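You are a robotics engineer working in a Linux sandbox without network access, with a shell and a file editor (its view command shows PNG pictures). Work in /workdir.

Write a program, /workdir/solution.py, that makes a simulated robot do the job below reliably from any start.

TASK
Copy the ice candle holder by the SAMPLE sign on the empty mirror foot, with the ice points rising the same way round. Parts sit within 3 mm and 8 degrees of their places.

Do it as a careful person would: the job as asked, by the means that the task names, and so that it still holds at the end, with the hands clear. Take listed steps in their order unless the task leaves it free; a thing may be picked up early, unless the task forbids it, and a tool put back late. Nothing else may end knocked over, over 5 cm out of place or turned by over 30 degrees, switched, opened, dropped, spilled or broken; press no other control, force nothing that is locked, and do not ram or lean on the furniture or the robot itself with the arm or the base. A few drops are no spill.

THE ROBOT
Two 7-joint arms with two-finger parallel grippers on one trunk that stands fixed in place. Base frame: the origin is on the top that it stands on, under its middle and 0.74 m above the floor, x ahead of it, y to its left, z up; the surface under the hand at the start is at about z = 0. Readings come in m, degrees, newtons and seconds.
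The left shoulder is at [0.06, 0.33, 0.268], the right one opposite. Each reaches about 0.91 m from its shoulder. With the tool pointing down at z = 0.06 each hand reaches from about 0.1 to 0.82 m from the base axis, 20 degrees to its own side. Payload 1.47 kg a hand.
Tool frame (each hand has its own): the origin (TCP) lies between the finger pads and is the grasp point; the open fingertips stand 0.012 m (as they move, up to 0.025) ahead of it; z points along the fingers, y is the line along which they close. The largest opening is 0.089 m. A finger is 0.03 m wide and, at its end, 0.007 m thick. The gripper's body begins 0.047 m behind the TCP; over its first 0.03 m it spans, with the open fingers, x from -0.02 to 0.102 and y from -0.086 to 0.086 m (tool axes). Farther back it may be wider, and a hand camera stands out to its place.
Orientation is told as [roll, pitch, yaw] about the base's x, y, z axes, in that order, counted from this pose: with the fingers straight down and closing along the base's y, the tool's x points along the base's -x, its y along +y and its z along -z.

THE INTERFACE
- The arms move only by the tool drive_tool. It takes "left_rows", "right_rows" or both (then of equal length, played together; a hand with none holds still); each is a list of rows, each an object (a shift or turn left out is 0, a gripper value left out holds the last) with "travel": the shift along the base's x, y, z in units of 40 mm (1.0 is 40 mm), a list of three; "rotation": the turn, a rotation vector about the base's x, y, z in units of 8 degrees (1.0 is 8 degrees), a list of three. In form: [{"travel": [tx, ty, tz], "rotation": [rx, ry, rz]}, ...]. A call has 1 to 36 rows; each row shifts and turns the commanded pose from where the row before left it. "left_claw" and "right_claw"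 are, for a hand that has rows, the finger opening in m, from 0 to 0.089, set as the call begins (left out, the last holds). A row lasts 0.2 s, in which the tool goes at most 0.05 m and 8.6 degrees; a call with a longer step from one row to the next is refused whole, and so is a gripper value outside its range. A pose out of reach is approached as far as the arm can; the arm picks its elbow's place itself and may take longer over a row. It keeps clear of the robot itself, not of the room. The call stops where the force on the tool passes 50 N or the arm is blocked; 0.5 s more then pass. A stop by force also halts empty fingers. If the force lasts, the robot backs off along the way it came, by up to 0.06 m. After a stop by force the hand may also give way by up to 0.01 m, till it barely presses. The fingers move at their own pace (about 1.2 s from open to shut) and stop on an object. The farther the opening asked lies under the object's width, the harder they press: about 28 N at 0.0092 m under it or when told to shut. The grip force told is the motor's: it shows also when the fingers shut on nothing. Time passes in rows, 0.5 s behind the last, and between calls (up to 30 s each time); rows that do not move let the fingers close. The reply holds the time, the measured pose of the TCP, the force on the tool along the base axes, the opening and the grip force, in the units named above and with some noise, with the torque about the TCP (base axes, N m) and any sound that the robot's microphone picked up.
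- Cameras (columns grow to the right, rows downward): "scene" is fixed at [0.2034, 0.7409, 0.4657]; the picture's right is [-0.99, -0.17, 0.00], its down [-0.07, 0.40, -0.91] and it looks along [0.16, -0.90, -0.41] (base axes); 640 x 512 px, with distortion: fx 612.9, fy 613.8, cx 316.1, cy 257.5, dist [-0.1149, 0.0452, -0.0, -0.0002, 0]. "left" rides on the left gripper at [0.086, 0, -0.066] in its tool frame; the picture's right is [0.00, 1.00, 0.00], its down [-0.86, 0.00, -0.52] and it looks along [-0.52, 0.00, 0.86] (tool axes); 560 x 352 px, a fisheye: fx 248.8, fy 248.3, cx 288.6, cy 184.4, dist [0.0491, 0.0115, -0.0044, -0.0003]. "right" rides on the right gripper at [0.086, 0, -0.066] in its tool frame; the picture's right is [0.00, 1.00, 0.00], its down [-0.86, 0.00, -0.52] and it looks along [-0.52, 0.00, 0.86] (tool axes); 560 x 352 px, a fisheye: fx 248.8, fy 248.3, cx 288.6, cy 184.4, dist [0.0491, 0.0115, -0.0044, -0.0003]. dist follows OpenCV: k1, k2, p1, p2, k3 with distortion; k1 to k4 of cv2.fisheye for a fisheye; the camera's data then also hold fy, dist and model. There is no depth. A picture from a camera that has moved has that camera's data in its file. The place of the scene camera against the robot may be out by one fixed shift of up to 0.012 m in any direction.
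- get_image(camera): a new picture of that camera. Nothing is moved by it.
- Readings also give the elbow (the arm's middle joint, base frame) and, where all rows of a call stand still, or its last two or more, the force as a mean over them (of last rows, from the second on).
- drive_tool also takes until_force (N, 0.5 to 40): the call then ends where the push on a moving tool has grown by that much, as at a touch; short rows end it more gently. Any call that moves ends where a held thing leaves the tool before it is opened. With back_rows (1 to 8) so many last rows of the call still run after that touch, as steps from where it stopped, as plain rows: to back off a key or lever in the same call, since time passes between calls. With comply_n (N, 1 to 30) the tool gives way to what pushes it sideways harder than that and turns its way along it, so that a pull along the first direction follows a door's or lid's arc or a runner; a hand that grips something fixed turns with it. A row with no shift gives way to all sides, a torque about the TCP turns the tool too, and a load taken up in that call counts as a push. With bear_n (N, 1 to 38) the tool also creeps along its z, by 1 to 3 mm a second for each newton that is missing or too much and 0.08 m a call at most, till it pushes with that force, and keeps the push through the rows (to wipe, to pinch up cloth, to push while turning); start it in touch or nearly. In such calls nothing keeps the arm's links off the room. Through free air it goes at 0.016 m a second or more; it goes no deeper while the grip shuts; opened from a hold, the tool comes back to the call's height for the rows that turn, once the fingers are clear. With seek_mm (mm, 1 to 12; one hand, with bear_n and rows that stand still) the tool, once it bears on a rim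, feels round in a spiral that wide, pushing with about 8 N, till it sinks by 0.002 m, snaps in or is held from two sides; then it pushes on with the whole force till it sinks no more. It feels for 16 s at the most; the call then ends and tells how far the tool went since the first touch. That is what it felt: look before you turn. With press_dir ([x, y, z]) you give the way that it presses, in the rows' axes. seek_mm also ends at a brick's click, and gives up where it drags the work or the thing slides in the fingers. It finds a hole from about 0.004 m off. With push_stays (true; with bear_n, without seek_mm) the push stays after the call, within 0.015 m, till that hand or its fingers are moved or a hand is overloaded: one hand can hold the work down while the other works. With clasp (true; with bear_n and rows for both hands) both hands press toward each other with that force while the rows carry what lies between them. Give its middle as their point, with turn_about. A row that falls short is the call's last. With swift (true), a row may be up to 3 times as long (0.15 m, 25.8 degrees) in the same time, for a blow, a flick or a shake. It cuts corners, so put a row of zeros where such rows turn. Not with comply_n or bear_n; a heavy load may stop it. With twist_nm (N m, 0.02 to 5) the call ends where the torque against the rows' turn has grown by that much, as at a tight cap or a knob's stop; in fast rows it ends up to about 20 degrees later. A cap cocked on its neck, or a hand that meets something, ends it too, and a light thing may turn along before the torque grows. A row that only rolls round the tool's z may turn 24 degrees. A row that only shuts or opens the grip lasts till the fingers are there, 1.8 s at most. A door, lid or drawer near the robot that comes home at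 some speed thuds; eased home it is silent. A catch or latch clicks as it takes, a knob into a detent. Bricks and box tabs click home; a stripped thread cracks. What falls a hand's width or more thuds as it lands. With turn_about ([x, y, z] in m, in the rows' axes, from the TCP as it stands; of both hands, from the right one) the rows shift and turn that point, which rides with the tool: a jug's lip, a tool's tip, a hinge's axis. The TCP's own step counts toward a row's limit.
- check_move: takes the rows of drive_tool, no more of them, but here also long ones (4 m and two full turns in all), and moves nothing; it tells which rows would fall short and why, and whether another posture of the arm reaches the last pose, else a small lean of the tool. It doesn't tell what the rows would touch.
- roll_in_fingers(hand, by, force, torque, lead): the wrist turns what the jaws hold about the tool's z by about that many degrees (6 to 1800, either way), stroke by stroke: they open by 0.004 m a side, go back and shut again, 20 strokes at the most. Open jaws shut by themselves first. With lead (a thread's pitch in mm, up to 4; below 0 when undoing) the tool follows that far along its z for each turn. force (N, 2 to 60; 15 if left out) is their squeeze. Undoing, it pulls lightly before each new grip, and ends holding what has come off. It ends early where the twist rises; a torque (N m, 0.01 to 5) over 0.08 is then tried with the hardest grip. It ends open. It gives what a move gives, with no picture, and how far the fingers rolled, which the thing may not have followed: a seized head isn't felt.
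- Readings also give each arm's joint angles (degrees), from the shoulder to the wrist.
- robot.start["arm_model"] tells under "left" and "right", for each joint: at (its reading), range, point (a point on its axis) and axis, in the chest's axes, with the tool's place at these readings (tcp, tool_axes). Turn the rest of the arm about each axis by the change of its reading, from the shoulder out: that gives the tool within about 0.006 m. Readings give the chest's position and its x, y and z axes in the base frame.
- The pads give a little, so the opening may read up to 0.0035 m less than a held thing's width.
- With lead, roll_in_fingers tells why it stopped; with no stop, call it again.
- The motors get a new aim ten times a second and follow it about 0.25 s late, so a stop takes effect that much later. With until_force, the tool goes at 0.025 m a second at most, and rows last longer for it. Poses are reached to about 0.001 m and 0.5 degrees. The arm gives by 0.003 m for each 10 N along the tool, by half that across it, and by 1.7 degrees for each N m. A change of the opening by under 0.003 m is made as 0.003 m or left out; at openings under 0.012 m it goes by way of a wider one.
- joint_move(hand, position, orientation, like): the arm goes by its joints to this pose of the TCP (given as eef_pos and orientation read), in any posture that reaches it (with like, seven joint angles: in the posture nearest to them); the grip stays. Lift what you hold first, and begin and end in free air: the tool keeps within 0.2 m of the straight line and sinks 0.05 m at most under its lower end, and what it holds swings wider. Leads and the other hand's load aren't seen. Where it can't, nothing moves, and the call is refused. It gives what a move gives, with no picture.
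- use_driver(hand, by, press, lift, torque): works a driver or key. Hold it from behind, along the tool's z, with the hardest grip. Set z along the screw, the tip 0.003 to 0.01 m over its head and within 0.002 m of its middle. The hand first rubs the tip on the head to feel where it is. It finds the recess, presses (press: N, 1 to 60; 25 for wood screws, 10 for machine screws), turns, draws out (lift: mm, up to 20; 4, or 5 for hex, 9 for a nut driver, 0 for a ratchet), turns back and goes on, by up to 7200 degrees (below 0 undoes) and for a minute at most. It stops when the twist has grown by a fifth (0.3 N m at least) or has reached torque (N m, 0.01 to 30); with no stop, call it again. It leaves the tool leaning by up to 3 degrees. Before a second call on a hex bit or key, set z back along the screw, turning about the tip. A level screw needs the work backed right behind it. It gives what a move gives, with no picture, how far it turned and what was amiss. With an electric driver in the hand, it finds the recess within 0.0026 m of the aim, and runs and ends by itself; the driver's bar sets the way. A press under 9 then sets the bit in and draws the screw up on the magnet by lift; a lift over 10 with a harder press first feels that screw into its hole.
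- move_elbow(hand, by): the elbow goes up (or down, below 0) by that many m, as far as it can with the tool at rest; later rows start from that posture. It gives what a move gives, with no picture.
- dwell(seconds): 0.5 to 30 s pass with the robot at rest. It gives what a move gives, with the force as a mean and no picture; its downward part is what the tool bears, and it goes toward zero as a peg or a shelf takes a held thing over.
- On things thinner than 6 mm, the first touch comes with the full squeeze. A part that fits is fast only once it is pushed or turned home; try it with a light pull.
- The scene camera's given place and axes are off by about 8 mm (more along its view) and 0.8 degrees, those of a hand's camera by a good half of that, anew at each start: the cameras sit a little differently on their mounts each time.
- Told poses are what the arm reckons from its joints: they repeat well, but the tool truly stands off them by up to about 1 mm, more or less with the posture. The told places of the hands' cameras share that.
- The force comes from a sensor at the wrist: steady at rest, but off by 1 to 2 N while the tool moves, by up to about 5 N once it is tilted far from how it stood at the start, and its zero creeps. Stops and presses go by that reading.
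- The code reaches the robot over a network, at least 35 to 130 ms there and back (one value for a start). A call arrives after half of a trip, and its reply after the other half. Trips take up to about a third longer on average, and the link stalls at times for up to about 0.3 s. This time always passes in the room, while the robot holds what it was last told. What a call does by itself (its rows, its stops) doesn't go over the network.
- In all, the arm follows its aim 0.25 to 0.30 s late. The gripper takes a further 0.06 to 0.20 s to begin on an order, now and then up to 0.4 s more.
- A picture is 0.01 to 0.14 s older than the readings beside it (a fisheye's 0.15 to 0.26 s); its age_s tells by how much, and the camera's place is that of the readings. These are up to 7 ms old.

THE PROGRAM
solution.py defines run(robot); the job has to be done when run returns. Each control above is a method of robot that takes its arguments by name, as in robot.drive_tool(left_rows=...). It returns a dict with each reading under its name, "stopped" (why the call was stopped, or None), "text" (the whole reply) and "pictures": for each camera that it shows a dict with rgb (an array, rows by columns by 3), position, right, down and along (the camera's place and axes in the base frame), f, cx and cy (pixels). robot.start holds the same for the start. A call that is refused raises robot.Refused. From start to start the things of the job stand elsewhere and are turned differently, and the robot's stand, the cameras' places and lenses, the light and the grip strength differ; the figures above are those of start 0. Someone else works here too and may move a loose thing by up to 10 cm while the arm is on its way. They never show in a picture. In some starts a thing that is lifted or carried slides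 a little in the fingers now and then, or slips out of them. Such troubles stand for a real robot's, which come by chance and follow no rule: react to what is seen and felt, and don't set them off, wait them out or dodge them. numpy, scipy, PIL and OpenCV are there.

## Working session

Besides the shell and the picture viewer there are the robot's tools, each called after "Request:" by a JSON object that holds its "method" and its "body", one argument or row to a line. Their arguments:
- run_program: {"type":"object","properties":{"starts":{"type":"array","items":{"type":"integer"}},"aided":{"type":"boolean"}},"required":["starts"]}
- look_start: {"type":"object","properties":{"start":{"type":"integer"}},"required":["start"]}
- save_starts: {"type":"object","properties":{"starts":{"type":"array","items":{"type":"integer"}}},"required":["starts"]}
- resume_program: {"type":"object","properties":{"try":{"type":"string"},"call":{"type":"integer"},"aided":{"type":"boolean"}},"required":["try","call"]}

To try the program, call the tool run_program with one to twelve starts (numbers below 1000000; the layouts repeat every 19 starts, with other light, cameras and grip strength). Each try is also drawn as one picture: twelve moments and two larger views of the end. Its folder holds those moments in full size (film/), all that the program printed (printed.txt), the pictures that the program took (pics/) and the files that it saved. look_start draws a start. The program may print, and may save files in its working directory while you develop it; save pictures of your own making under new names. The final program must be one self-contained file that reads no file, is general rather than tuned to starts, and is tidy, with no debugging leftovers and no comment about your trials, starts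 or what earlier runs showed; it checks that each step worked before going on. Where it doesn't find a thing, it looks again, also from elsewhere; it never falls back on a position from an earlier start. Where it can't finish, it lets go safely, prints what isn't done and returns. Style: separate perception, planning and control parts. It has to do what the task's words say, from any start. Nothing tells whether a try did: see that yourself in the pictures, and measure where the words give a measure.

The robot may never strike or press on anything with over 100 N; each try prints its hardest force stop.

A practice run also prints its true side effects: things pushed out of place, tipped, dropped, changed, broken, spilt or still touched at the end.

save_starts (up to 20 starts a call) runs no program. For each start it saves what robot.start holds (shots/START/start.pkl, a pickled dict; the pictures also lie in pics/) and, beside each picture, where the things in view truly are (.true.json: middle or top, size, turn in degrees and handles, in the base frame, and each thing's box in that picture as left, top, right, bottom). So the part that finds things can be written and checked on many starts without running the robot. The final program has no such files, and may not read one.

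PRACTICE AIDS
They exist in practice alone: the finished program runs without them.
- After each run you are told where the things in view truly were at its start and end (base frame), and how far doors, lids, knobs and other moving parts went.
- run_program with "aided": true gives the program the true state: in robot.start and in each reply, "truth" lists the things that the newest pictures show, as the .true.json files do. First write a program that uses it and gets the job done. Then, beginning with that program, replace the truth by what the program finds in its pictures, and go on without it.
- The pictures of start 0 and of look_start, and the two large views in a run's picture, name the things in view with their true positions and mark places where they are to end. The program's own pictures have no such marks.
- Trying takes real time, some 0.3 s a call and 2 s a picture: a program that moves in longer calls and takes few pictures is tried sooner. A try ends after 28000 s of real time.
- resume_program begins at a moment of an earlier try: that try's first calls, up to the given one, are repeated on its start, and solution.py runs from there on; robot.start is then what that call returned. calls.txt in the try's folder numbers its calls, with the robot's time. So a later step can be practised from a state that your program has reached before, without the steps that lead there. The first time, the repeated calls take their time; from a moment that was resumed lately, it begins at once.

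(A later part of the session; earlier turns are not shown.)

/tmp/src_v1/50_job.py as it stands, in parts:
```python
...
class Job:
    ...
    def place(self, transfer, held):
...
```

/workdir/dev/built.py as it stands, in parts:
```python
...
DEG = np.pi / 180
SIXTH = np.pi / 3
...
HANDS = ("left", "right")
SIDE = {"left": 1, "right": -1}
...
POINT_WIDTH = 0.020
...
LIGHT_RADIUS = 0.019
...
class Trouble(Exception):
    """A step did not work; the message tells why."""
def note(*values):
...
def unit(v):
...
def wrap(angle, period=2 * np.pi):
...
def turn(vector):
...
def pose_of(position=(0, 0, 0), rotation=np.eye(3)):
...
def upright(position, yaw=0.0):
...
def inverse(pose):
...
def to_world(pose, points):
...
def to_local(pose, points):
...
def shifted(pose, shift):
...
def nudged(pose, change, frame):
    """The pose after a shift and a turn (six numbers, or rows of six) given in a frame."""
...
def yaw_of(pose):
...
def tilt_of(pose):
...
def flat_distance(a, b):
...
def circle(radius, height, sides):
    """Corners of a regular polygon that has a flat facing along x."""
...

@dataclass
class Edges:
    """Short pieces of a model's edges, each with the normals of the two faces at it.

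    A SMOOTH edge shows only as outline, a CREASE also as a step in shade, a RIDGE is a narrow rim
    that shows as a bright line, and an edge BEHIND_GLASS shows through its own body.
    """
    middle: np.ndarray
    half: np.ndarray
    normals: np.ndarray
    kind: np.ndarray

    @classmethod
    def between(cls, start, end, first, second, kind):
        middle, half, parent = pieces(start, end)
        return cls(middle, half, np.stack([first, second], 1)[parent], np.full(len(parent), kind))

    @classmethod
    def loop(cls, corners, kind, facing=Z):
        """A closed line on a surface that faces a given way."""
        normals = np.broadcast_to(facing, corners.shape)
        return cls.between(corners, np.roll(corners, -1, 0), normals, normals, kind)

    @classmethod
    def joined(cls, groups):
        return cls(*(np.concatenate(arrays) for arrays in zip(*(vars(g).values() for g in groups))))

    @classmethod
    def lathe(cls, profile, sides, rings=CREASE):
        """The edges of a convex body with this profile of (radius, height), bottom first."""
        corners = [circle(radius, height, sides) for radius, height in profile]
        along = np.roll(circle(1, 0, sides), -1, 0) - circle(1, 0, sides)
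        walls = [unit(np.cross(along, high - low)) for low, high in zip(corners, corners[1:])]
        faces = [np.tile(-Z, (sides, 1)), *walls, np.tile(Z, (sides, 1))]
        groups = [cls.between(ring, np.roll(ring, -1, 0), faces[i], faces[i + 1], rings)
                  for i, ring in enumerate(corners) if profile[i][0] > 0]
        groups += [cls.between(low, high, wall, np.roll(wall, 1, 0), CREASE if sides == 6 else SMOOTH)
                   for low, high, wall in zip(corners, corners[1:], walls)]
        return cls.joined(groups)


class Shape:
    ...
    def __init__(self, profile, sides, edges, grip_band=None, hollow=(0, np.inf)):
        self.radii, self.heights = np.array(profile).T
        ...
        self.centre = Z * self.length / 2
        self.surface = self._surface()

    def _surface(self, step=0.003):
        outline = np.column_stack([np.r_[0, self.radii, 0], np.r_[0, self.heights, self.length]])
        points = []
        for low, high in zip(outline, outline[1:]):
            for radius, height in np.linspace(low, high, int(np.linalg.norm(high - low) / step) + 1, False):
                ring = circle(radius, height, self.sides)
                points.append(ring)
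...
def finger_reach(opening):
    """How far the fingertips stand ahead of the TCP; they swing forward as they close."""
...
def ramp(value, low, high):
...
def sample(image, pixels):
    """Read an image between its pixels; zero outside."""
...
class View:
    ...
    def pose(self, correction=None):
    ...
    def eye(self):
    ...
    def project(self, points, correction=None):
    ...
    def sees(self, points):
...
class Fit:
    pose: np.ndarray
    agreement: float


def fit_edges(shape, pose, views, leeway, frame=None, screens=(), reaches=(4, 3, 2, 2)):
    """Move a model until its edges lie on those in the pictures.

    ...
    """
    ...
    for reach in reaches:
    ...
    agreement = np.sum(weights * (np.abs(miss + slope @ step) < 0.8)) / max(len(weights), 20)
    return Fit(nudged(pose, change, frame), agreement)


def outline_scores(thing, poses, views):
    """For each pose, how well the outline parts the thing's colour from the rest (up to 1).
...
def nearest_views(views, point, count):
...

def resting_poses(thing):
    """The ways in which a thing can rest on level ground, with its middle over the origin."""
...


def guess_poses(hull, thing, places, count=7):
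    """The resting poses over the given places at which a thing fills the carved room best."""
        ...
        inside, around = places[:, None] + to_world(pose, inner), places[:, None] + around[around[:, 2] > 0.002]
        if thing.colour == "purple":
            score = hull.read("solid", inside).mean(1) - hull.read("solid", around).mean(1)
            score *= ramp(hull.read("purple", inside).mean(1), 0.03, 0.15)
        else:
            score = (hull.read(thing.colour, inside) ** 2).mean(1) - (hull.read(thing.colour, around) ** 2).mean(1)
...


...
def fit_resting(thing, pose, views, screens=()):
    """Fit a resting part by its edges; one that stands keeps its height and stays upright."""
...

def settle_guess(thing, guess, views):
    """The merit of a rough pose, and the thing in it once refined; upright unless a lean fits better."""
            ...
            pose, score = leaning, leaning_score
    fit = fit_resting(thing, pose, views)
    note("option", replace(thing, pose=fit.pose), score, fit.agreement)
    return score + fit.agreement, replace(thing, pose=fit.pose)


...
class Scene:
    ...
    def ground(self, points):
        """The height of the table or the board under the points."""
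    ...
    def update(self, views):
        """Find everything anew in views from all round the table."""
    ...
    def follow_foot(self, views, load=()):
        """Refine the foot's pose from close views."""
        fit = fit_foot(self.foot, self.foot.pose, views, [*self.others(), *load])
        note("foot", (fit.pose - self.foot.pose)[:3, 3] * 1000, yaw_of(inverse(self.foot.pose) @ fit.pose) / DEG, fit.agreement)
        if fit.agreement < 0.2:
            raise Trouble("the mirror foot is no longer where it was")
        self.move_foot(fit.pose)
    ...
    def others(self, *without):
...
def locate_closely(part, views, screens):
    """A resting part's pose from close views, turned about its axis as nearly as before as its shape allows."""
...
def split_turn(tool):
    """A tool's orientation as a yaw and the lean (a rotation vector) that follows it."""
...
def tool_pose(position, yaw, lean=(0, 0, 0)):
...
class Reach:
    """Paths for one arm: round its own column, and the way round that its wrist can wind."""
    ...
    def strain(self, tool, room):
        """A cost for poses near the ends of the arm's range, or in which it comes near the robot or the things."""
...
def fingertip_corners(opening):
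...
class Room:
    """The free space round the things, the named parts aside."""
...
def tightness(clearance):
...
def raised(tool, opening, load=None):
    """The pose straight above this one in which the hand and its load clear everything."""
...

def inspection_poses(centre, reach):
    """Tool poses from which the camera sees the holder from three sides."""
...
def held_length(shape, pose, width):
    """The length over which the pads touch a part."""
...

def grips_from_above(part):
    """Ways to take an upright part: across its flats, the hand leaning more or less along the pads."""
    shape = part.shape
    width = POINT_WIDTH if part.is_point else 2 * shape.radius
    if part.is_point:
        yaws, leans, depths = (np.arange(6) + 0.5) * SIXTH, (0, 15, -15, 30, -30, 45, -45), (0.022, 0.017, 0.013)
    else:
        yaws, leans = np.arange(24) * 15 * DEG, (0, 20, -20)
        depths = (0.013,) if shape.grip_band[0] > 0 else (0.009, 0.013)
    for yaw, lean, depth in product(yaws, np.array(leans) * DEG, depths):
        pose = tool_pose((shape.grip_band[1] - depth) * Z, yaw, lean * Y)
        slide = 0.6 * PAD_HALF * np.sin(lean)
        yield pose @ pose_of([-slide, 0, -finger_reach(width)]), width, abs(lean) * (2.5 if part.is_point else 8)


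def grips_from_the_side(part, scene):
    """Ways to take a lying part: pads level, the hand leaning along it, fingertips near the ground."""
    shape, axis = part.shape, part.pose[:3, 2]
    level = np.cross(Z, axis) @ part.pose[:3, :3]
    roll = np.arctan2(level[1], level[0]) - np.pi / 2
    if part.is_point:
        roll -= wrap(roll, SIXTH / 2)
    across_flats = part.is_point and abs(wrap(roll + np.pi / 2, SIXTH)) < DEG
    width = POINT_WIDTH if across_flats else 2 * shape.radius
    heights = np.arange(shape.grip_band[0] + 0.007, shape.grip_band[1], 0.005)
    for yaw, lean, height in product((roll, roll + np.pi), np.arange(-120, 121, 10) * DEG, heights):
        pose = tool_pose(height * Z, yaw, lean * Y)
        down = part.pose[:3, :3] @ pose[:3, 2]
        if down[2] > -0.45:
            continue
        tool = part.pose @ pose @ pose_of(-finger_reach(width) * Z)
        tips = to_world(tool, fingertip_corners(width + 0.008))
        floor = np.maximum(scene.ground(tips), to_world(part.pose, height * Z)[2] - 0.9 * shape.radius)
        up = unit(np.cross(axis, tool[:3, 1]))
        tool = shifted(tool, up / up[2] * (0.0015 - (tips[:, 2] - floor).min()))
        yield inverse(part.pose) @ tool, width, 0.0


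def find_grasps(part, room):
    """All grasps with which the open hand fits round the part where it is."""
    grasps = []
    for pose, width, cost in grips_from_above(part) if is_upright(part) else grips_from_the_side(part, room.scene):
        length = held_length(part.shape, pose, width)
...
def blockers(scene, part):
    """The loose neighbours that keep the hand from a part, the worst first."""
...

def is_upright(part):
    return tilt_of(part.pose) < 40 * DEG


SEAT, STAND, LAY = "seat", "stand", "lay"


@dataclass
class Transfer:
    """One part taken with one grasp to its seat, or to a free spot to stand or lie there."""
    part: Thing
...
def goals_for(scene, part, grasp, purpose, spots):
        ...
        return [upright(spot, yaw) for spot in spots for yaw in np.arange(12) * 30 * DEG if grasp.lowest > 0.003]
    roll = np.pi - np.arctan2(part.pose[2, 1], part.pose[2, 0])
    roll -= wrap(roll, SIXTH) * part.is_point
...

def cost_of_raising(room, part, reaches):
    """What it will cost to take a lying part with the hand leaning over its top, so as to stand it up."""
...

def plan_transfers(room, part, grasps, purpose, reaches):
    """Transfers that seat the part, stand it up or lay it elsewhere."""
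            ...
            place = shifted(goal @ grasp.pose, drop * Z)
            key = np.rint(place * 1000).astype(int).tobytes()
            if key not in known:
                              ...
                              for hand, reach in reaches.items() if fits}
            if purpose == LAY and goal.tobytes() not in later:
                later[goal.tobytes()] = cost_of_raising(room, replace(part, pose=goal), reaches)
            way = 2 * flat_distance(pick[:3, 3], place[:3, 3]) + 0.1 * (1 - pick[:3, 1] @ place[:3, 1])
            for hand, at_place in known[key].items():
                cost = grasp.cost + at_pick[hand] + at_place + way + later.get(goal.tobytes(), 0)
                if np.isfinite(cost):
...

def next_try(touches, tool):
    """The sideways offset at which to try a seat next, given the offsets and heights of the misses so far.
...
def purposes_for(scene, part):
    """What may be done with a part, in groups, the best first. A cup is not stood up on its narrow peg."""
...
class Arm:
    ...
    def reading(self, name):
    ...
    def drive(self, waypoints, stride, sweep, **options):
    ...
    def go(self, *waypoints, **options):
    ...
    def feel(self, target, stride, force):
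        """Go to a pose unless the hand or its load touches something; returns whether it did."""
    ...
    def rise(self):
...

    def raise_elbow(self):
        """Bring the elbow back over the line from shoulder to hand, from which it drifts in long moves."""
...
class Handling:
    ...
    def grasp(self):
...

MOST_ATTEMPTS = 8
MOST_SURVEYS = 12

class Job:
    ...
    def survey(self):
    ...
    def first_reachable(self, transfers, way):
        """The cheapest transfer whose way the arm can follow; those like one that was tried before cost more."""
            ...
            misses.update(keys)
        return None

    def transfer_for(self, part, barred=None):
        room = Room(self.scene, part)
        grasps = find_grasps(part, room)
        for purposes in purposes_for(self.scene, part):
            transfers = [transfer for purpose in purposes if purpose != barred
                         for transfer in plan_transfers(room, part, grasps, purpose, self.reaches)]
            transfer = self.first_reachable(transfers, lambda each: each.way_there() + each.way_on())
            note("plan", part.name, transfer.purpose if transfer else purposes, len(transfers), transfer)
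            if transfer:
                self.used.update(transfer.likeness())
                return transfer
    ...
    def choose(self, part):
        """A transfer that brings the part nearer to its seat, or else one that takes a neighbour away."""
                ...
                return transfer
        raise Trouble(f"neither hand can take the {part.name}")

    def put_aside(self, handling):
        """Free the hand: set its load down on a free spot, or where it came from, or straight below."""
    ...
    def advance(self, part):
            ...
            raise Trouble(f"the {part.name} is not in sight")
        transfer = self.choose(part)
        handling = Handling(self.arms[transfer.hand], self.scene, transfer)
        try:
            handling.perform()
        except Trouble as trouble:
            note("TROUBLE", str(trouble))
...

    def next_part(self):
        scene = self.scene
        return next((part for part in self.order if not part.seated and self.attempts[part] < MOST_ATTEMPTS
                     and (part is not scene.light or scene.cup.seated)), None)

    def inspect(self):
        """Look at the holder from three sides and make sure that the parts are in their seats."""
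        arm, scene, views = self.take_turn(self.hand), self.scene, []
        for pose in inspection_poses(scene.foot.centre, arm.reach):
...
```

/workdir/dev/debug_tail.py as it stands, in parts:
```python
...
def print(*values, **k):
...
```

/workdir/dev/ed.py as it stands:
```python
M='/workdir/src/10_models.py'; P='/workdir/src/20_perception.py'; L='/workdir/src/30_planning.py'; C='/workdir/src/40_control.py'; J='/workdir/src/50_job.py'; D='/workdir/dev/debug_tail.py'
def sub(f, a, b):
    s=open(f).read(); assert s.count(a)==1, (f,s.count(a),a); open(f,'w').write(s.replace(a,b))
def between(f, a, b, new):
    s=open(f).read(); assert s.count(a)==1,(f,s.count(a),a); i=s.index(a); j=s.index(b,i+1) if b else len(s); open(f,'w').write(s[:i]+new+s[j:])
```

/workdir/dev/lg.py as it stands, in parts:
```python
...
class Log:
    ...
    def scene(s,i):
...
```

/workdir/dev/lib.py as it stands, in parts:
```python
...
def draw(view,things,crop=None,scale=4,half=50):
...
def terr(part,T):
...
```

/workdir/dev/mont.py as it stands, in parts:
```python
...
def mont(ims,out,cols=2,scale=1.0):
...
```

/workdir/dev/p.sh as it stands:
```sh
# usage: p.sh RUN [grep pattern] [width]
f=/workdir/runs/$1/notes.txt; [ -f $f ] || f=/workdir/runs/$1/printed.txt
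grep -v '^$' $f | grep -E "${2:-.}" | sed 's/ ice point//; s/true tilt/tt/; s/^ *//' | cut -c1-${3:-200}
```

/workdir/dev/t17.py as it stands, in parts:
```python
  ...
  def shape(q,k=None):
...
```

View /workdir/v/a.png

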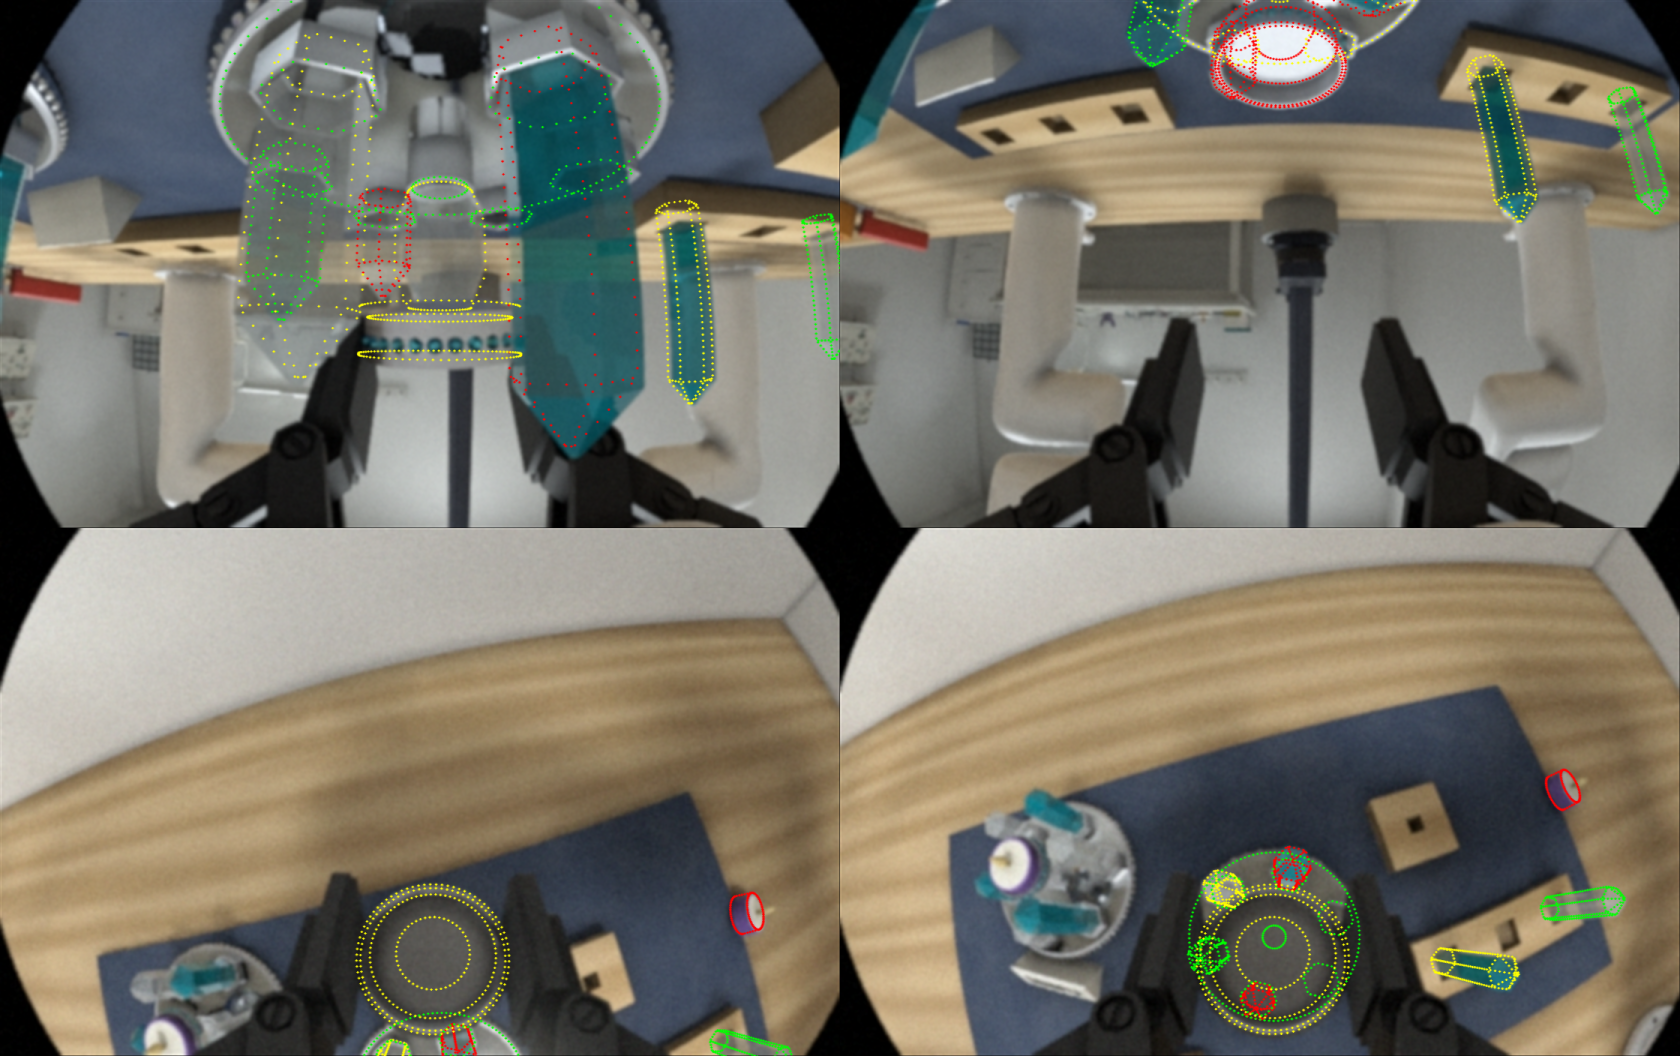

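```bash
cd /workdir/dev && export OMP_NUM_THREADS=1 && cat > t32.py <<'E'
from lg import *
L=Log('013_start48'); sc=L.scene(195); p=sc.light; c=p.centre
vs=nearest_views([L[j] for j in range(180,194)],c,7)+[L[194]]
ims=[]
for v in vs:
    ims.append(draw(v,[],crop=c,scale=3,half=40))
for v in vs:
    import copy; w=copy.copy(v); w.rgb=np.dstack([v.masks['purple'],v.masks['clear'],v.masks['board']])*255; ims.append(draw(w,[],crop=c,scale=3,half=40))
mont(ims,'/workdir/v/a.png',8,0.8)
E
python3 t32.py
```

```text
(no output)
```

View /workdir/v/a.png

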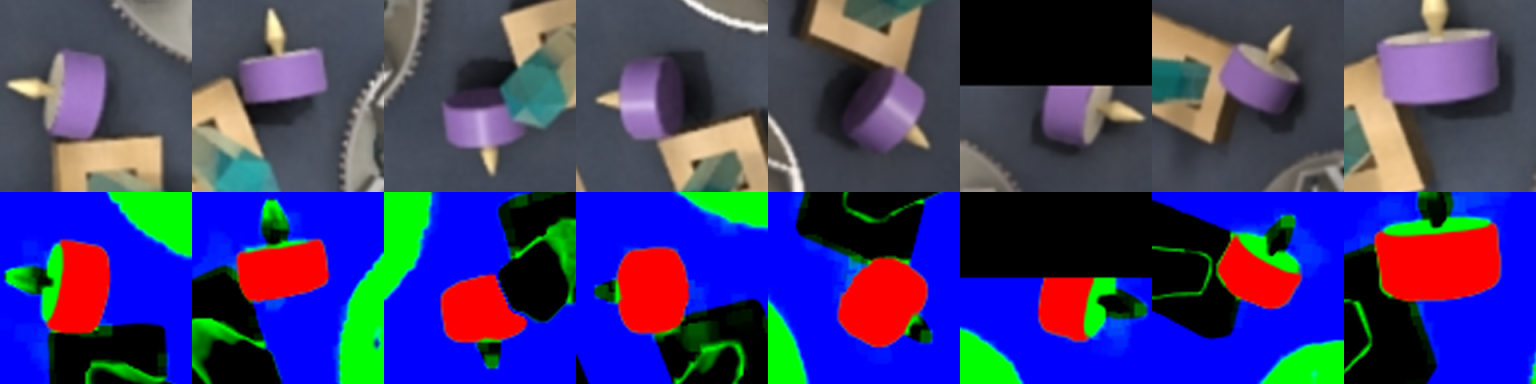

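```bash
cd /workdir/dev && export OMP_NUM_THREADS=1 && sh p.sh 013_start48 . 170 | grep -E 'close.*candle'; sh p.sh 013_start56 . 170 | grep -E 'candle' | head -20; cat > t33.py <<'E'
from lg import *
ims=[]
for run,i in (('013_start41',78),('013_start55',98),('013_start48',164)):
    L=Log(run); sc=L.scene(i+1); p=sc.cup; vs=[L[i],L[i+1]]
    t,_=terr(p,L.R[i]['truth'])
    est=locate_closely(p,vs,sc.others(p))
    yaw=np.arctan2(est[1,2],est[0,2]); R=turn(yaw*Z)@turn(71*DEG*Y); true=pose_of(np.array(t['centre'])-R@p.shape.centre,R)
    f=fit_edges(p.shape,true,vs,(0.002,0.002,0.0005,0,0,0.05),pose_of(t['centre']),sc.others(p))
    g=fit_resting(p,f.pose,vs,sc.others(p)); e=fit_resting(p,est,vs,sc.others(p))
    for n,q in (('planar',f),('free from planar',g),('est',e)): print(run,n,round(q.agreement,2),outline_scores(p,q.pose[None],vs),round(tilt_of(q.pose)/DEG,1),terr(replace(p,pose=q.pose),L.R[i]['truth'])[1])
    for v,h in zip(vs,(60,100)):
        ims+= [draw(v,[],crop=p.centre,scale=200/h,half=h),draw(v,[(p.shape,f.pose)],crop=p.centre,scale=200/h,half=h)]
mont(ims,'/workdir/v/a.png',4,1)
E
python3 t33.py
```

```text
794 v147 close 0.6131 0.6202 candle cu at [444.8 -303.3 30.8] tilt 0.0 | err [-0.18 -1.3 -0.18] tt 0 up [0.00 0.00 1.0]
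797 v148 close 0.5316 0.6015 candle cu at [444.8 -302.6 30.9] tilt 0.0 | err [-0.20 -0.59 -0.07] tt 0 up [0.00 0.00 1.0]
889 v164 close 0.7122 0.7169 candle cu at [264.6 -34.1 22.3] tilt 73.2 | err [-0.38 -0.14 -1.7] tt 71 up [-0.96 0.00 0.29]
892 v165 close 0.5937 0.5389 candle cu at [265.1 -33.4 25.0] tilt 72.2 | err [0.11 0.62 0.99] tt 71 up [-0.95 0.01 0.31]
929 v170 close 0.7498 0.709 candle cu at [464.7 -245.4 22.0] tilt 73.3 | err [0.71 -0.37 -2.0] tt 71 up [-0.96 -0.01 0.29]
933 v171 close 0.5951 0.6321 candle cu at [463.7 -245.3 23.3] tilt 71.8 | err [-0.27 -0.31 -0.74] tt 71 up [-0.95 0.03 0.31]
53 v13 found candle cu at [468.5 -262.6 38.7] tilt 0.0 | err [1.5 0.36 -0.26] tt 0
194 v35 found candle cu at [468.4 -262.8 38.8] tilt 0.0 | err [1.4 0.17 -0.18] tt 0
342 v53 plan candle cup seat 1056 right seat cost 1.92 open 0.064 len 0.013 pick [468.4 -262.8 79.6] yaw -174 lean [0.00 0.00] place [323.1 -18.3 90.7] yaw -179 lean [0.0
345 v54 close 0.5604 0.6272 candle cu at [468.1 -262.9 38.8] tilt 0.0 | err [1.1 0.06 -0.22] tt 0 up [0.00 0.00 1.00]
348 v55 close 0.5425 0.5747 candle cu at [467.8 -262.8 39.2] tilt 0.0 | err [0.78 0.22 0.19] tt 0 up [-0.00 0.00 1.00]
361 v56 in hand [-0.08 0.27 0.06] [-0.09 0.04 -0.00] 0.786 0.7901 0.0464 candle cu at [203.3 -49.0 167.9] tilt 0.2 | err [-0.72 0.03 0.92] tt 1
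364 v56 FORCED DROP candle cu at [286.4 -22.9 167.5] tilt 0.1 | err [-0.57 0.07 0.49] tt 1 0.03696
368 v56 TROUBLE the candle cup slipped out of the fingers
368 v56 PRINT Setback: the candle cup slipped out of the fingers.
416 v70 found candle cu at [332.0 -148.7 24.8] tilt 69.0 | err [1.0 0.27 0.78] tt 71
416 v70 plan candle cup ['seat', 'lay'] 0 None
466 v76 plan candle cup ['seat', 'lay'] 0 None
500 v82 plan candle cup ['seat', 'lay'] 0 None
500 v82 PRINT Setback: neither hand can take the candle cup.
548 v96 found candle cu at [332.5 -149.0 24.6] tilt 69.6 | err [1.5 -0.02 0.57] tt 71
548 v96 plan candle cup ['seat', 'lay'] 0 None
548 v96 PRINT Setback: neither hand can take the candle cup.
613 v110 found candle cu at [332.1 -149.0 24.7] tilt 70.4 | err [1.1 0.02 0.69] tt 71
613 v110 plan candle cup ['seat', 'lay'] 0 None
613 v110 PRINT Setback: neither hand can take the candle cup.
013_start41 planar 0.46 [0.44] 71.0 [-0.4 -1.5  0.1]
013_start41 free from planar 0.43 [0.37] 69.5 [-0.5 -1.5  1. ]
013_start41 est 0.46 [0.63] 63.3 [-0.1 -1.5 -1.2]
013_start55 planar 0.42 [0.38] 71.0 [0.8 1.  0.7]
013_start55 free from planar 0.44 [0.38] 71.4 [0.8 1.1 1.1]
013_start55 est 0.5 [0.44] 67.1 [ 0.2  0.  -1.8]
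013_start48 planar 0.52 [0.51] 71.0 [ 0.2 -0.1  0.3]
013_start48 free from planar 0.52 [0.49] 70.2 [ 0.2 -0.2  0.4]
013_start48 est 0.51 [0.53] 71.1 [0.2 0.2 0.7]
```

View /workdir/v/a.png

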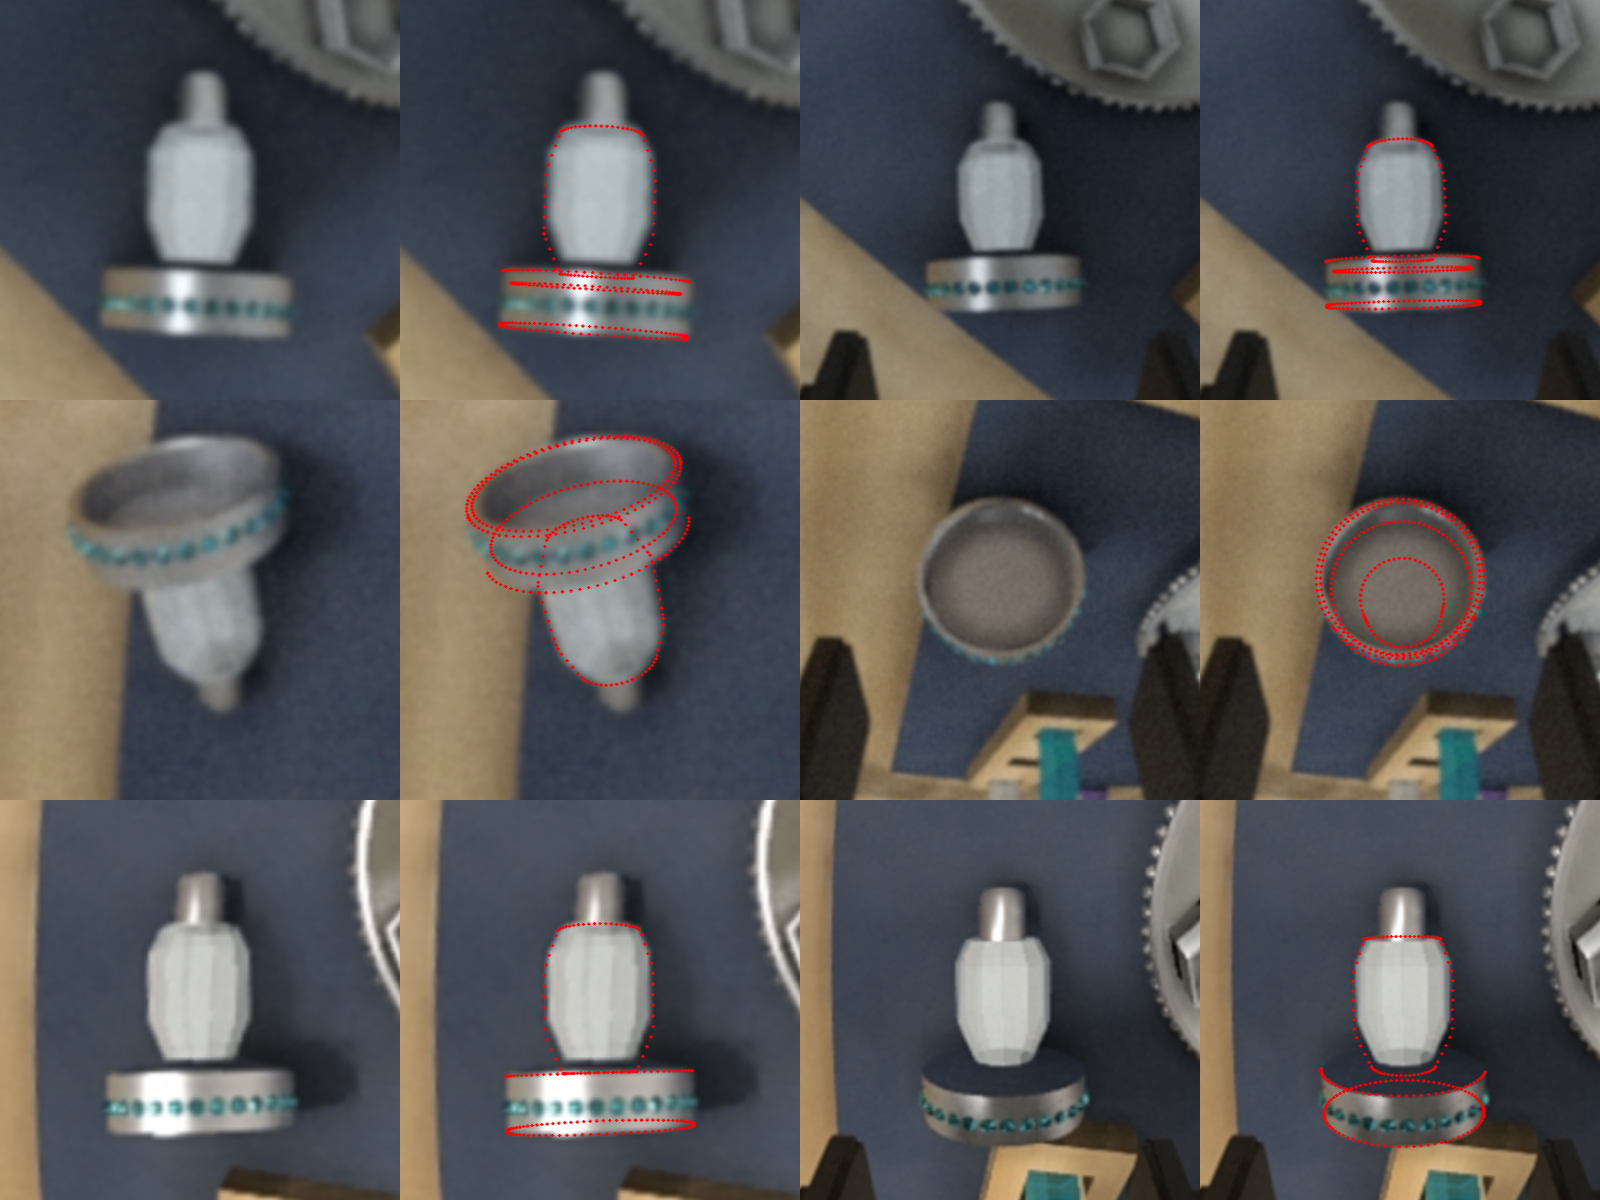

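```bash
cd /workdir/dev && export OMP_NUM_THREADS=1 && cp -r ../src /tmp/src_before_drag && cat > /tmp/e1.py <<'E'
from ed import *
# ---- models
sub(M,'''        self.surface = self._surface()

''','''        self.surface = self._surface()

    @property
    def flip(self):
        """The move that turns the body end for end and leaves its grip band in place."""
        return pose_of(sum(self.grip_band) * Z, turn(np.pi * Y))

''')
# ---- perception
sub(P,'''    agreement: float

''','''    agreement: float
    pieces_seen: int

''')
sub(P,"return Fit(nudged(pose, change, frame), agreement)","return Fit(nudged(pose, change, frame), agreement, len(weights))")
between(P,"def resting_poses(thing):","def guess_poses",'''def on_ground(shape, rotation):
    """The pose in which a body so turned touches level ground, with its middle over the origin."""
    middle = rotation @ shape.centre
    return pose_of([-middle[0], -middle[1], -(shape.surface @ rotation[2]).min()], rotation)


def lying_tilt(shape):
    return np.pi / 2 - np.arctan2(shape.radius - shape.radii[0], shape.heights[shape.radii.argmax()] + 1e-9)


def resting_poses(thing):
    """The ways in which a thing can rest on level ground."""
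    turns = [np.eye(3)] + [turn(yaw * Z) @ turn(lying_tilt(thing.shape) * Y) for yaw in np.arange(0, 360, 15) * DEG]
    if not thing.is_point:
        turns.append(turn(np.pi * Y))
    return [on_ground(thing.shape, rotation) for rotation in turns]


''')
sub(P,'''def settle_guess(thing''','''def right_end_up(light, pose, views):
    """A tea light's pose, turned end for end if need be: its bottom is purple and its top is not."""
    def purple_bottom(each):
        face = to_world(each, circle(LIGHT_RADIUS / 2, 0, 8))
        return sum(max(unit(each[:3, 3] - view.eye) @ each[:3, 2], 0)
                   * view.sees(face) @ (sample(view.masks["purple"], view.project(face)) - 0.5) for view in views)

    return max(pose, pose @ light.shape.flip, key=purple_bottom)


def settle_guess(thing''')
sub(P,'''    fit = fit_resting(thing, pose, views)
    note("option"''','''    if thing.colour == "purple":
        pose = right_end_up(thing, pose, views)
    fit = fit_resting(thing, pose, views)
    note("option"''')
sub(P,'''        """Refine the foot's pose from close views."""''','''        """Refine the foot's pose from close views, if they show enough of it."""''')
sub(P,'''yaw_of(inverse(self.foot.pose) @ fit.pose) / DEG, fit.agreement)
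        if fit.agreement < 0.2:
''','''yaw_of(inverse(self.foot.pose) @ fit.pose) / DEG, fit.agreement, fit.pieces_seen)
        if fit.pieces_seen < 15:
            return
        if fit.agreement < 0.2:
''')
# ---- planning
between(L,"def grips_from_above(part):","def find_grasps",'''def grips_from_above(part):
    """Ways to take a part that stands on either end: across its flats, the hand leaning along the pads."""
    shape = part.shape
    width = POINT_WIDTH if part.is_point else 2 * shape.radius
    yaws = (np.arange(6) + 0.5) * SIXTH if part.is_point else np.arange(24) * 15 * DEG
    if part.is_point:
        leans, depths, slide = (0, 15, -15, 30, -30, 45, -45), (0.022, 0.017, 0.013), 0.009
    elif is_upright(part):
        leans, depths, slide = (0, 20, -20), (0.013,) if shape.grip_band[0] > 0 else (0.009, 0.013), 0.009
    else:
        leans, depths, slide = (-30, 35, 45, 55), (0.008, 0.011), 0.018
    frame = pose_of() if is_upright(part) else shape.flip
    for yaw, lean, depth in product(yaws, np.array(leans) * DEG, depths):
        pose = frame @ tool_pose((shape.grip_band[1] - depth) * Z, yaw, lean * Y)
        cost = abs(lean) * (2.5 if part.is_point else 8) * is_upright(part)
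        yield pose @ pose_of([-slide * np.sin(lean), 0, -finger_reach(width)]), width, cost


def grips_from_the_side(part, scene):
    """Ways to take a lying part: pads level, the hand leaning along it, fingertips well below its axis."""
    shape, axis = part.shape, part.pose[:3, 2]
    level = np.cross(Z, axis) @ part.pose[:3, :3]
    roll = np.arctan2(level[1], level[0]) - np.pi / 2
    if part.is_point:
        roll -= wrap(roll, SIXTH / 2)
    across_flats = part.is_point and abs(wrap(roll + np.pi / 2, SIXTH)) < DEG
    width = POINT_WIDTH if across_flats else 2 * shape.radius
    heights = np.arange(shape.grip_band[0] + 0.002, shape.grip_band[1], 0.005)
    for yaw, lean, height in product((roll, roll + np.pi), np.arange(-180, 180, 10) * DEG, heights):
        tool = part.pose @ tool_pose(height * Z, yaw, lean * Y) @ pose_of(-finger_reach(width) * Z)
        if tool[2, 2] > -0.45:
            continue
        tips = to_world(tool, fingertip_corners(width + 0.008))
        up = unit(np.cross(axis, tool[:3, 1]))
        for sink in (0.9,) if part.is_point else (0.9, 0.6, 0.35):
            floor = np.maximum(scene.ground(tips), to_world(part.pose, height * Z)[2] - sink * shape.radius)
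            lift = up / up[2] * (0.0015 - (tips[:, 2] - floor).min())
            yield inverse(part.pose) @ shifted(tool, lift), width, 2 * (0.9 - sink)


''')
sub(L,'''    grasps = []
    for pose, width, cost in grips_from_above(part) if is_upright(part) else grips_from_the_side(part, room.scene):''','''    grasps = []
    for pose, width, cost in grips_from_the_side(part, room.scene) if is_lying(part) else grips_from_above(part):''')
sub(L,'''def is_upright(part):
    return tilt_of(part.pose) < 40 * DEG


''','')
sub(L,'''@dataclass
class Grasp:''','''def is_upright(part):
    return tilt_of(part.pose) < 40 * DEG


def is_lying(part):
    return 40 * DEG <= tilt_of(part.pose) < 150 * DEG


@dataclass
class Grasp:''')
between(L,"    roll = np.pi - np.arctan2(part.pose[2, 1]","def cost_of_raising",'''    # A cup that stood on its rim is turned only so far that it sinks onto its peg.
    tilt = lying_tilt(part.shape) if part.is_point or tilt_of(part.pose) < 120 * DEG else 100 * DEG
    roll = np.pi / 2 - np.arctan2(grasp.pose[1, 1], grasp.pose[0, 1])
    roll += np.pi * (turn(roll * Z)[0] @ grasp.pose[:3, 2] < 0)
    roll -= wrap(roll, SIXTH) * part.is_point
    lying = on_ground(part.shape, turn(tilt * Y) @ turn(roll * Z))
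    return [upright(spot, yaw) @ lying for spot in spots for yaw in np.arange(12) * 30 * DEG]


''')
sub(L,'''            if purpose == LAY and goal.tobytes() not in later:
                later[goal.tobytes()] = cost_of_raising(room, replace(part, pose=goal), reaches)
''','''            axis = key_of(goal[:, 2:])
            if purpose == LAY and axis not in later:
                later[axis] = cost_of_raising(room, replace(part, pose=goal), reaches)
''')
sub(L,"later.get(goal.tobytes(), 0)","later.get(axis, 0)")
sub(L,"key = np.rint(place * 1000).astype(int).tobytes()","key = key_of(place)")
sub(L,'''def plan_transfers(''','''def key_of(values):
    return np.rint(values * 1000).astype(int).tobytes()


def plan_transfers(''')
sub(L,'''def next_try(''','''@dataclass
class Drag:
    """The shut fingertips pressed on a lying part, and the shift by which they then pull it along."""
    part: Thing
    hand: str
    touch: np.ndarray
    shift: np.ndarray
    cost: float

    def way(self):
        return [raised(self.touch, 0), self.touch, shifted(self.touch, self.shift)]

    def likeness(self):
        return [(self.part.name, self.hand, *np.rint(self.touch[:2, 1])), (self.part.name, *np.rint(unit(self.shift)))]


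def plan_drags(room, part, reaches):
    """Drags that take a lying part away from the things that keep the fingers from it."""
    shape, surface = part.shape, part.surface
    crest = np.r_[surface[surface[:, 2] > surface[:, 2].max() - 0.003, :2].mean(0), surface[:, 2].max()]
    waist = to_world(part.pose, np.mean(shape.grip_band) * Z)
    near = room.cloud[flat_distance(room.cloud, part.centre) < 0.12]

    def shift_cost(shift):
        ways = to_local(part.pose, near - np.linspace(0.1, 1, 10)[:, None, None] * shift)
        crowding = ramp(-min(flat_distance(waist + shift, column) for column in room.scene.columns), -0.25, -0.05)
        return (500 * shape.depth(ways, filled=True).max(initial=-0.002) + 20 * np.linalg.norm(shift)
                - 150 * min(room.tree.query(waist + shift)[0], shape.radius + 0.025) + 10 * crowding)

    shifts = np.vstack([circle(length, 0, 24) for length in (0.02, 0.035, 0.05)])
    costs = np.array([shift_cost(shift) for shift in shifts])
    drags = []
    for i, yaw, aside in product(np.argsort(costs)[:8], np.arange(24) * 15 * DEG, (0, 0.01, -0.01)):
        touch = tool_pose(crest, yaw) @ pose_of([aside, 0, -finger_reach(0)])
        clearance = min(room.clearance(shifted(touch, share * shifts[i] + 0.002 * Z), 0) for share in (0, 0.5, 1))
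        if clearance > 0.002:
            cost = costs[i] + tightness(clearance) / 2 + 30 * abs(aside)
            drags += [Drag(part, hand, touch, shifts[i], cost + reach.strain(touch, room))
                      for hand, reach in reaches.items()]
    return [drag for drag in drags if np.isfinite(drag.cost)]


def next_try(''')
# ---- control
sub(C,'''    def raise_elbow(self):''','''    def drag(self, plan):
        above, touch, _ = plan.way()
        self.go(above, opening=0)
        self.go(shifted(touch, 0.015 * Z), stride=0.02)
        if self.feel(shifted(touch, -0.004 * Z), 0.002, 3):
            self.drive([shifted(self.aim, plan.shift)], 0.003, 2 * DEG, bear_n=4)
        note("dragged", (self.tool - touch)[:3, 3] * 1000, plan.shift * 1000, self.reading("wrist_force"), self.readings["text"][-200:])
        self.rise()

    def raise_elbow(self):''')
# ---- job
sub(J,'''        raise Trouble(f"neither hand can take the {part.name}")

''','''        return None

    def drag_free(self, part):
        drags = [] if is_upright(part) else plan_drags(Room(self.scene, part), part, self.reaches)
        drag = self.first_reachable(drags, Drag.way)
        if not drag:
            raise Trouble(f"neither hand can take the {part.name}")
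        self.used.update(drag.likeness())
        self.arms[drag.hand].drag(drag)
        self.survey()

''')
sub(J,'''        transfer = self.choose(part)
''','''        transfer = self.choose(part)
        if not transfer:
            self.drag_free(part)
            return
''')
between(J,"    def next_part(self):","    def inspect",'''    def next_part(self):
        """The first part that is still to be seated; one that has failed often waits for the others."""
        scene = self.scene
        waiting = [part for part in self.order if not part.seated and self.attempts[part] < MOST_ATTEMPTS
                   and (part is not scene.light or scene.cup.seated)]
        return min(waiting, key=lambda part: self.attempts[part] >= MOST_ATTEMPTS / 2, default=None)

''')
sub(J,"MOST_ATTEMPTS = 8\nMOST_SURVEYS = 12","MOST_ATTEMPTS = 12\nMOST_SURVEYS = 24")
E
PYTHONPATH=. python3 /tmp/e1.py && cat t15.py | head -40; cat > t34.py <<'E'
from lg import *
reaches={h:Reach(np.array([0.06,0.33*SIDE[h],0.268]),SIDE[h]) for h in HANDS}
def d(p): return f"{np.round(p[:3,3]*1000)} yaw {split_turn(p)[0]/DEG:.0f} lean {np.round(split_turn(p)[1][:2]/DEG)}"
def show(sc,p):
    room=Room(sc,p); t0=time.time(); g=find_grasps(p,room); print('  grasps',len(g),'%.1fs'%(time.time()-t0),'blockers',[b.name for b in blockers(sc,p)] if not g else '')
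    for ps in purposes_for(sc,p):
        for pu in ps:
            t0=time.time(); T=plan_transfers(room,p,g,pu,reaches); print('  ',pu,len(T),'%.1fs'%(time.time()-t0))
            for t in sorted(T,key=lambda t:t.cost)[:1]: print('     ',t.hand,round(t.cost,2),t.grasp.opening,held_length(p.shape,t.grasp.pose,t.grasp.width),d(t.origin@t.grasp.pose),'->',d(t.goal@t.grasp.pose),round(tilt_of(t.goal)/DEG))
    if not is_upright(p):
        t0=time.time(); D=plan_drags(room,p,reaches); print('   drags',len(D),'%.1fs'%(time.time()-t0))
        for t in sorted(D,key=lambda t:t.cost)[:1]: print('     ',t.hand,round(t.cost,2),d(t.touch),t.shift*1000)
if __name__=='__main__':
  for a in sys.argv[1:]:
    run,i,k=a.split(':'); L=Log(run); i=int(i); sc=L.scene(i+1); p=sc.parts[int(k)]
    print(a,p.name,p.centre*1000,p.pose[:3,2]); show(sc,p)
E
python3 t34.py 013_start56:96:6 013_start45:52:1 013_start45:165:6 013_start48:36:1 013_start51:70:6 013_start54:69:6 013_start55:35:1 013_start48:163:6
```

```text
# synthetic fallen parts
from lib import *
import os,copy
from multiprocessing import Pool
np.set_printoptions(suppress=True,linewidth=200,precision=0)
reaches={h:Reach([0.06,0.33*SIDE[h],0.268],SIDE[h]) for h in HANDS}
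d=lambda p: f"{p[:3,3]*1000} y{split_turn(p)[0]/DEG:.0f} l{split_turn(p)[1][1]/DEG:.0f}"
def scene(s):
    f=f'/tmp/sc{s}.pkl'
    if not os.path.exists(f):
        sc=Scene(COLS); sc.update(pickle.load(open(f'/tmp/sv{s}.pkl','rb'))[0]); pickle.dump(sc,open(f,'wb'))
    return pickle.load(open(f,'rb'))
def one(a):
    s,k,seed=a; sc=scene(s); order=(*sc.points[:4],sc.cup,sc.light,*sc.points[4:]); rng=np.random.default_rng(seed)
    for p in order[:k]: p.pose,p.seated=sc.seat_pose(p),True
    p=order[k]; room=Room(sc,p)
    while True:
        xy=np.r_[rng.uniform(.15,.58),rng.uniform(-.4,.4),0]; p.pose=shifted(resting_poses(p)[rng.integers(1,25)],xy); p.pose=shifted(p.pose,sc.ground(p.centre)*Z)
        if room.tree.query(p.surface)[0].min()>0.003 and sc.off_robot(p.surface).all(): break
    out=f'{a} {p.name[:9]} {p.centre*1000}:'
    for _ in range(4):
        room=Room(sc,p); gr=find_grasps(p,room)
        for pu in purposes_for(sc,p):
            T=plan_transfers(room,p,gr,pu,reaches)
            if T: break
        if not T: out+=f' NONE grasps {len(gr)} blockers {[b.name for b in blockers(sc,p)]}'; break
        b=min(T,key=lambda t:t.cost); out+=f'\n     {pu} {len(T)} {b.hand} {b.cost:.1f} len {held_length(p.shape,b.grasp.pose,b.grasp.width):.3f} {d(b.origin@b.grasp.pose)}>{d(b.goal@b.grasp.pose)}'
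        p.pose=b.goal
        if pu==SEAT: break
    return out
if __name__=='__main__':
  with Pool(2) as P:
    for r in P.imap(one,eval(sys.argv[1])): print(r,flush=True)
013_start56:96:6 candle cup [ 332.49 -149.02   24.57] [-0.   -0.94  0.35]
  grasps 14 1.2s blockers 
   seat 228 0.4s
      right 6.1 0.0636 0.006 [ 332. -190.   50.] yaw 90 lean [ -0. -30.] -> [315. -14.  97.] yaw 158 lean [ 0. 40.] 0
   lay 620 1.9s
      right 8.35 0.0636 0.0105 [ 332. -182.   53.] yaw 90 lean [  0. -10.] -> [469. -93.  51.] yaw 120 lean [  0. -11.] 71
   drags 1152 1.6s
      right -4.8 [ 332. -168.   81.] yaw 120 lean [0. 0.] [-12.18  15.87   0.  ]
013_start45:52:1 54 mm teal ice point [335.59 -99.93  18.51] [ 0.01 -1.   -0.02]
  grasps 0 0.8s blockers []
   stand 0 0.0s
   lay 0 0.0s
   drags 88 3.3s
      right -4.08 [344. -88.  53.] yaw -150 lean [0. 0.] [18.48  7.65  0.  ]
013_start45:165:6 candle cup [308.13 -36.18  22.28] [ 0.39 -0.84  0.38]
  grasps 4 0.9s blockers 
   seat 12 0.1s
      right 10.24 0.0636 0.0135 [318. -58.  52.] yaw 115 lean [ 0. 13.] -> [348.  32.  83.] yaw 147 lean [ 0. 80.] 0
   lay 348 0.7s
      right 10.21 0.0636 0.0135 [318. -58.  52.] yaw -65 lean [ -0. -13.] -> [ 392. -233.   52.] yaw -90 lean [-0. -9.] 71
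   drags 1152 1.8s
      right -5.26 [315. -53.  79.] yaw -135 lean [0. 0.] [-46.19  19.13   0.  ]
013_start48:36:1 54 mm teal ice point [402.68 -60.06  18.67] [ 0.43  0.9  -0.01]
  grasps 0 1.1s blockers []
   stand 0 0.0s
   lay 0 0.0s
   drags 1056 3.2s
      right -4.33 [400. -65.  53.] yaw 180 lean [0. 0.] [49.57  6.53  0.  ]
013_start51:70:6 candle cup [242.96  -1.59  51.7 ] [-0.03 -0.03 -1.  ]
  grasps 53 0.5s blockers 
   seat 0 0.1s
   lay 1554 0.8s
      left 8.95 0.0636 0.011 [255.  13.  38.] yaw -128 lean [ -0. -33.] -> [256.  58.  53.] yaw -120 lean [ 0. 50.] 100
   drags 1152 1.5s
      right -7.11 [244.  -1. 107.] yaw 150 lean [0. 0.] [ 12.18 -15.87   0.  ]
013_start54:69:6 candle cup [ 456.43 -244.39   52.22] [ 0.01 -0.   -1.  ]
  grasps 86 0.5s blockers 
   seat 0 0.1s
   lay 1776 0.8s
      right 7.74 0.0636 0.011 [ 455. -264.   40.] yaw 85 lean [ -1. -30.] -> [ 484. -222.   53.] yaw 120 lean [-0. 50.] 100
   drags 1152 1.2s
      right -7.43 [ 456. -244.  107.] yaw 105 lean [0. 0.] [15.87 12.18  0.  ]
013_start55:35:1 54 mm teal ice point [328.15 229.48  18.67] [ 0.78 -0.63  0.  ]
  grasps 55 0.8s blockers 
   stand 0 0.1s
   lay 2860 7.2s
      left 7.51 0.04109401076758503 0.027 [314. 241.  39.] yaw -39 lean [ -0. -20.] -> [323. 280.  38.] yaw 60 lean [ -0. -20.] 90
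   drags 878 3.2s
      left -3.51 [324. 233.  53.] yaw 60 lean [0. 0.] [-6.53 49.57  0.  ]
013_start48:163:6 candle cup [264.59 -33.42  22.17] [ 0.18 -0.9   0.39]
  grasps 65 0.8s blockers 
   seat 68 1.0s
      right 7.44 0.0636 0.0135 [269. -56.  47.] yaw 101 lean [-0. -7.] -> [351.  22.  81.] yaw 150 lean [ 0. 60.] 0
   lay 4250 7.4s
      right 6.19 0.0636 0.0135 [269. -57.  38.] yaw -79 lean [  0. -13.] -> [ 464. -269.   38.] yaw -90 lean [ 0. -9.] 71
   drags 1152 1.6s
      right -7.49 [268. -51.  79.] yaw 135 lean [0. 0.] [-12.18  15.87   0.  ]
```

```bash
cd /workdir/dev && export OMP_NUM_THREADS=1 && cat > t35.py <<'E'
from lg import *
import copy
ims=[]
for run,i in (('013_start51',70),('013_start54',69)):
    L=Log(run); sc=L.scene(i+1); p=sc.cup; t,_=terr(p,L.R[i]['truth']); c=np.array(t['centre'])
    vs=nearest_views([L[j] for j in range(i-13,i+1)],c,7)
    true=pose_of(c+Z*0.030,turn(np.pi*Y))
    for n,q in (('true',true),('est',p.pose)):
        f=fit_resting(p,q,vs); print(run,n,outline_scores(p,q[None],vs),f.agreement,to_world(f.pose,p.shape.centre)*1000)
    for v in vs[:5]: ims.append(draw(v,[(p.shape,true)],crop=c,scale=3,half=50))
    for v in vs[:5]:
        w=copy.copy(v); w.rgb=np.dstack([v.masks['teal'],v.masks['clear'],v.masks['board']])*255; ims.append(draw(w,[],crop=c,scale=3,half=50))
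mont(ims,'/workdir/v/a.png',5,0.8)
E
python3 t35.py
```

```text
013_start51 true [0.23] 0.40821844840140564 [243.    -2.36  41.9 ]
013_start51 est [0.54] 0.4105211167447601 [242.94  -0.52  52.05]
013_start54 true [0.22] 0.37914797058328986 [ 457.3  -244.21   40.17]
013_start54 est [0.51] 0.4197834438129671 [ 456.58 -244.32   52.65]
```

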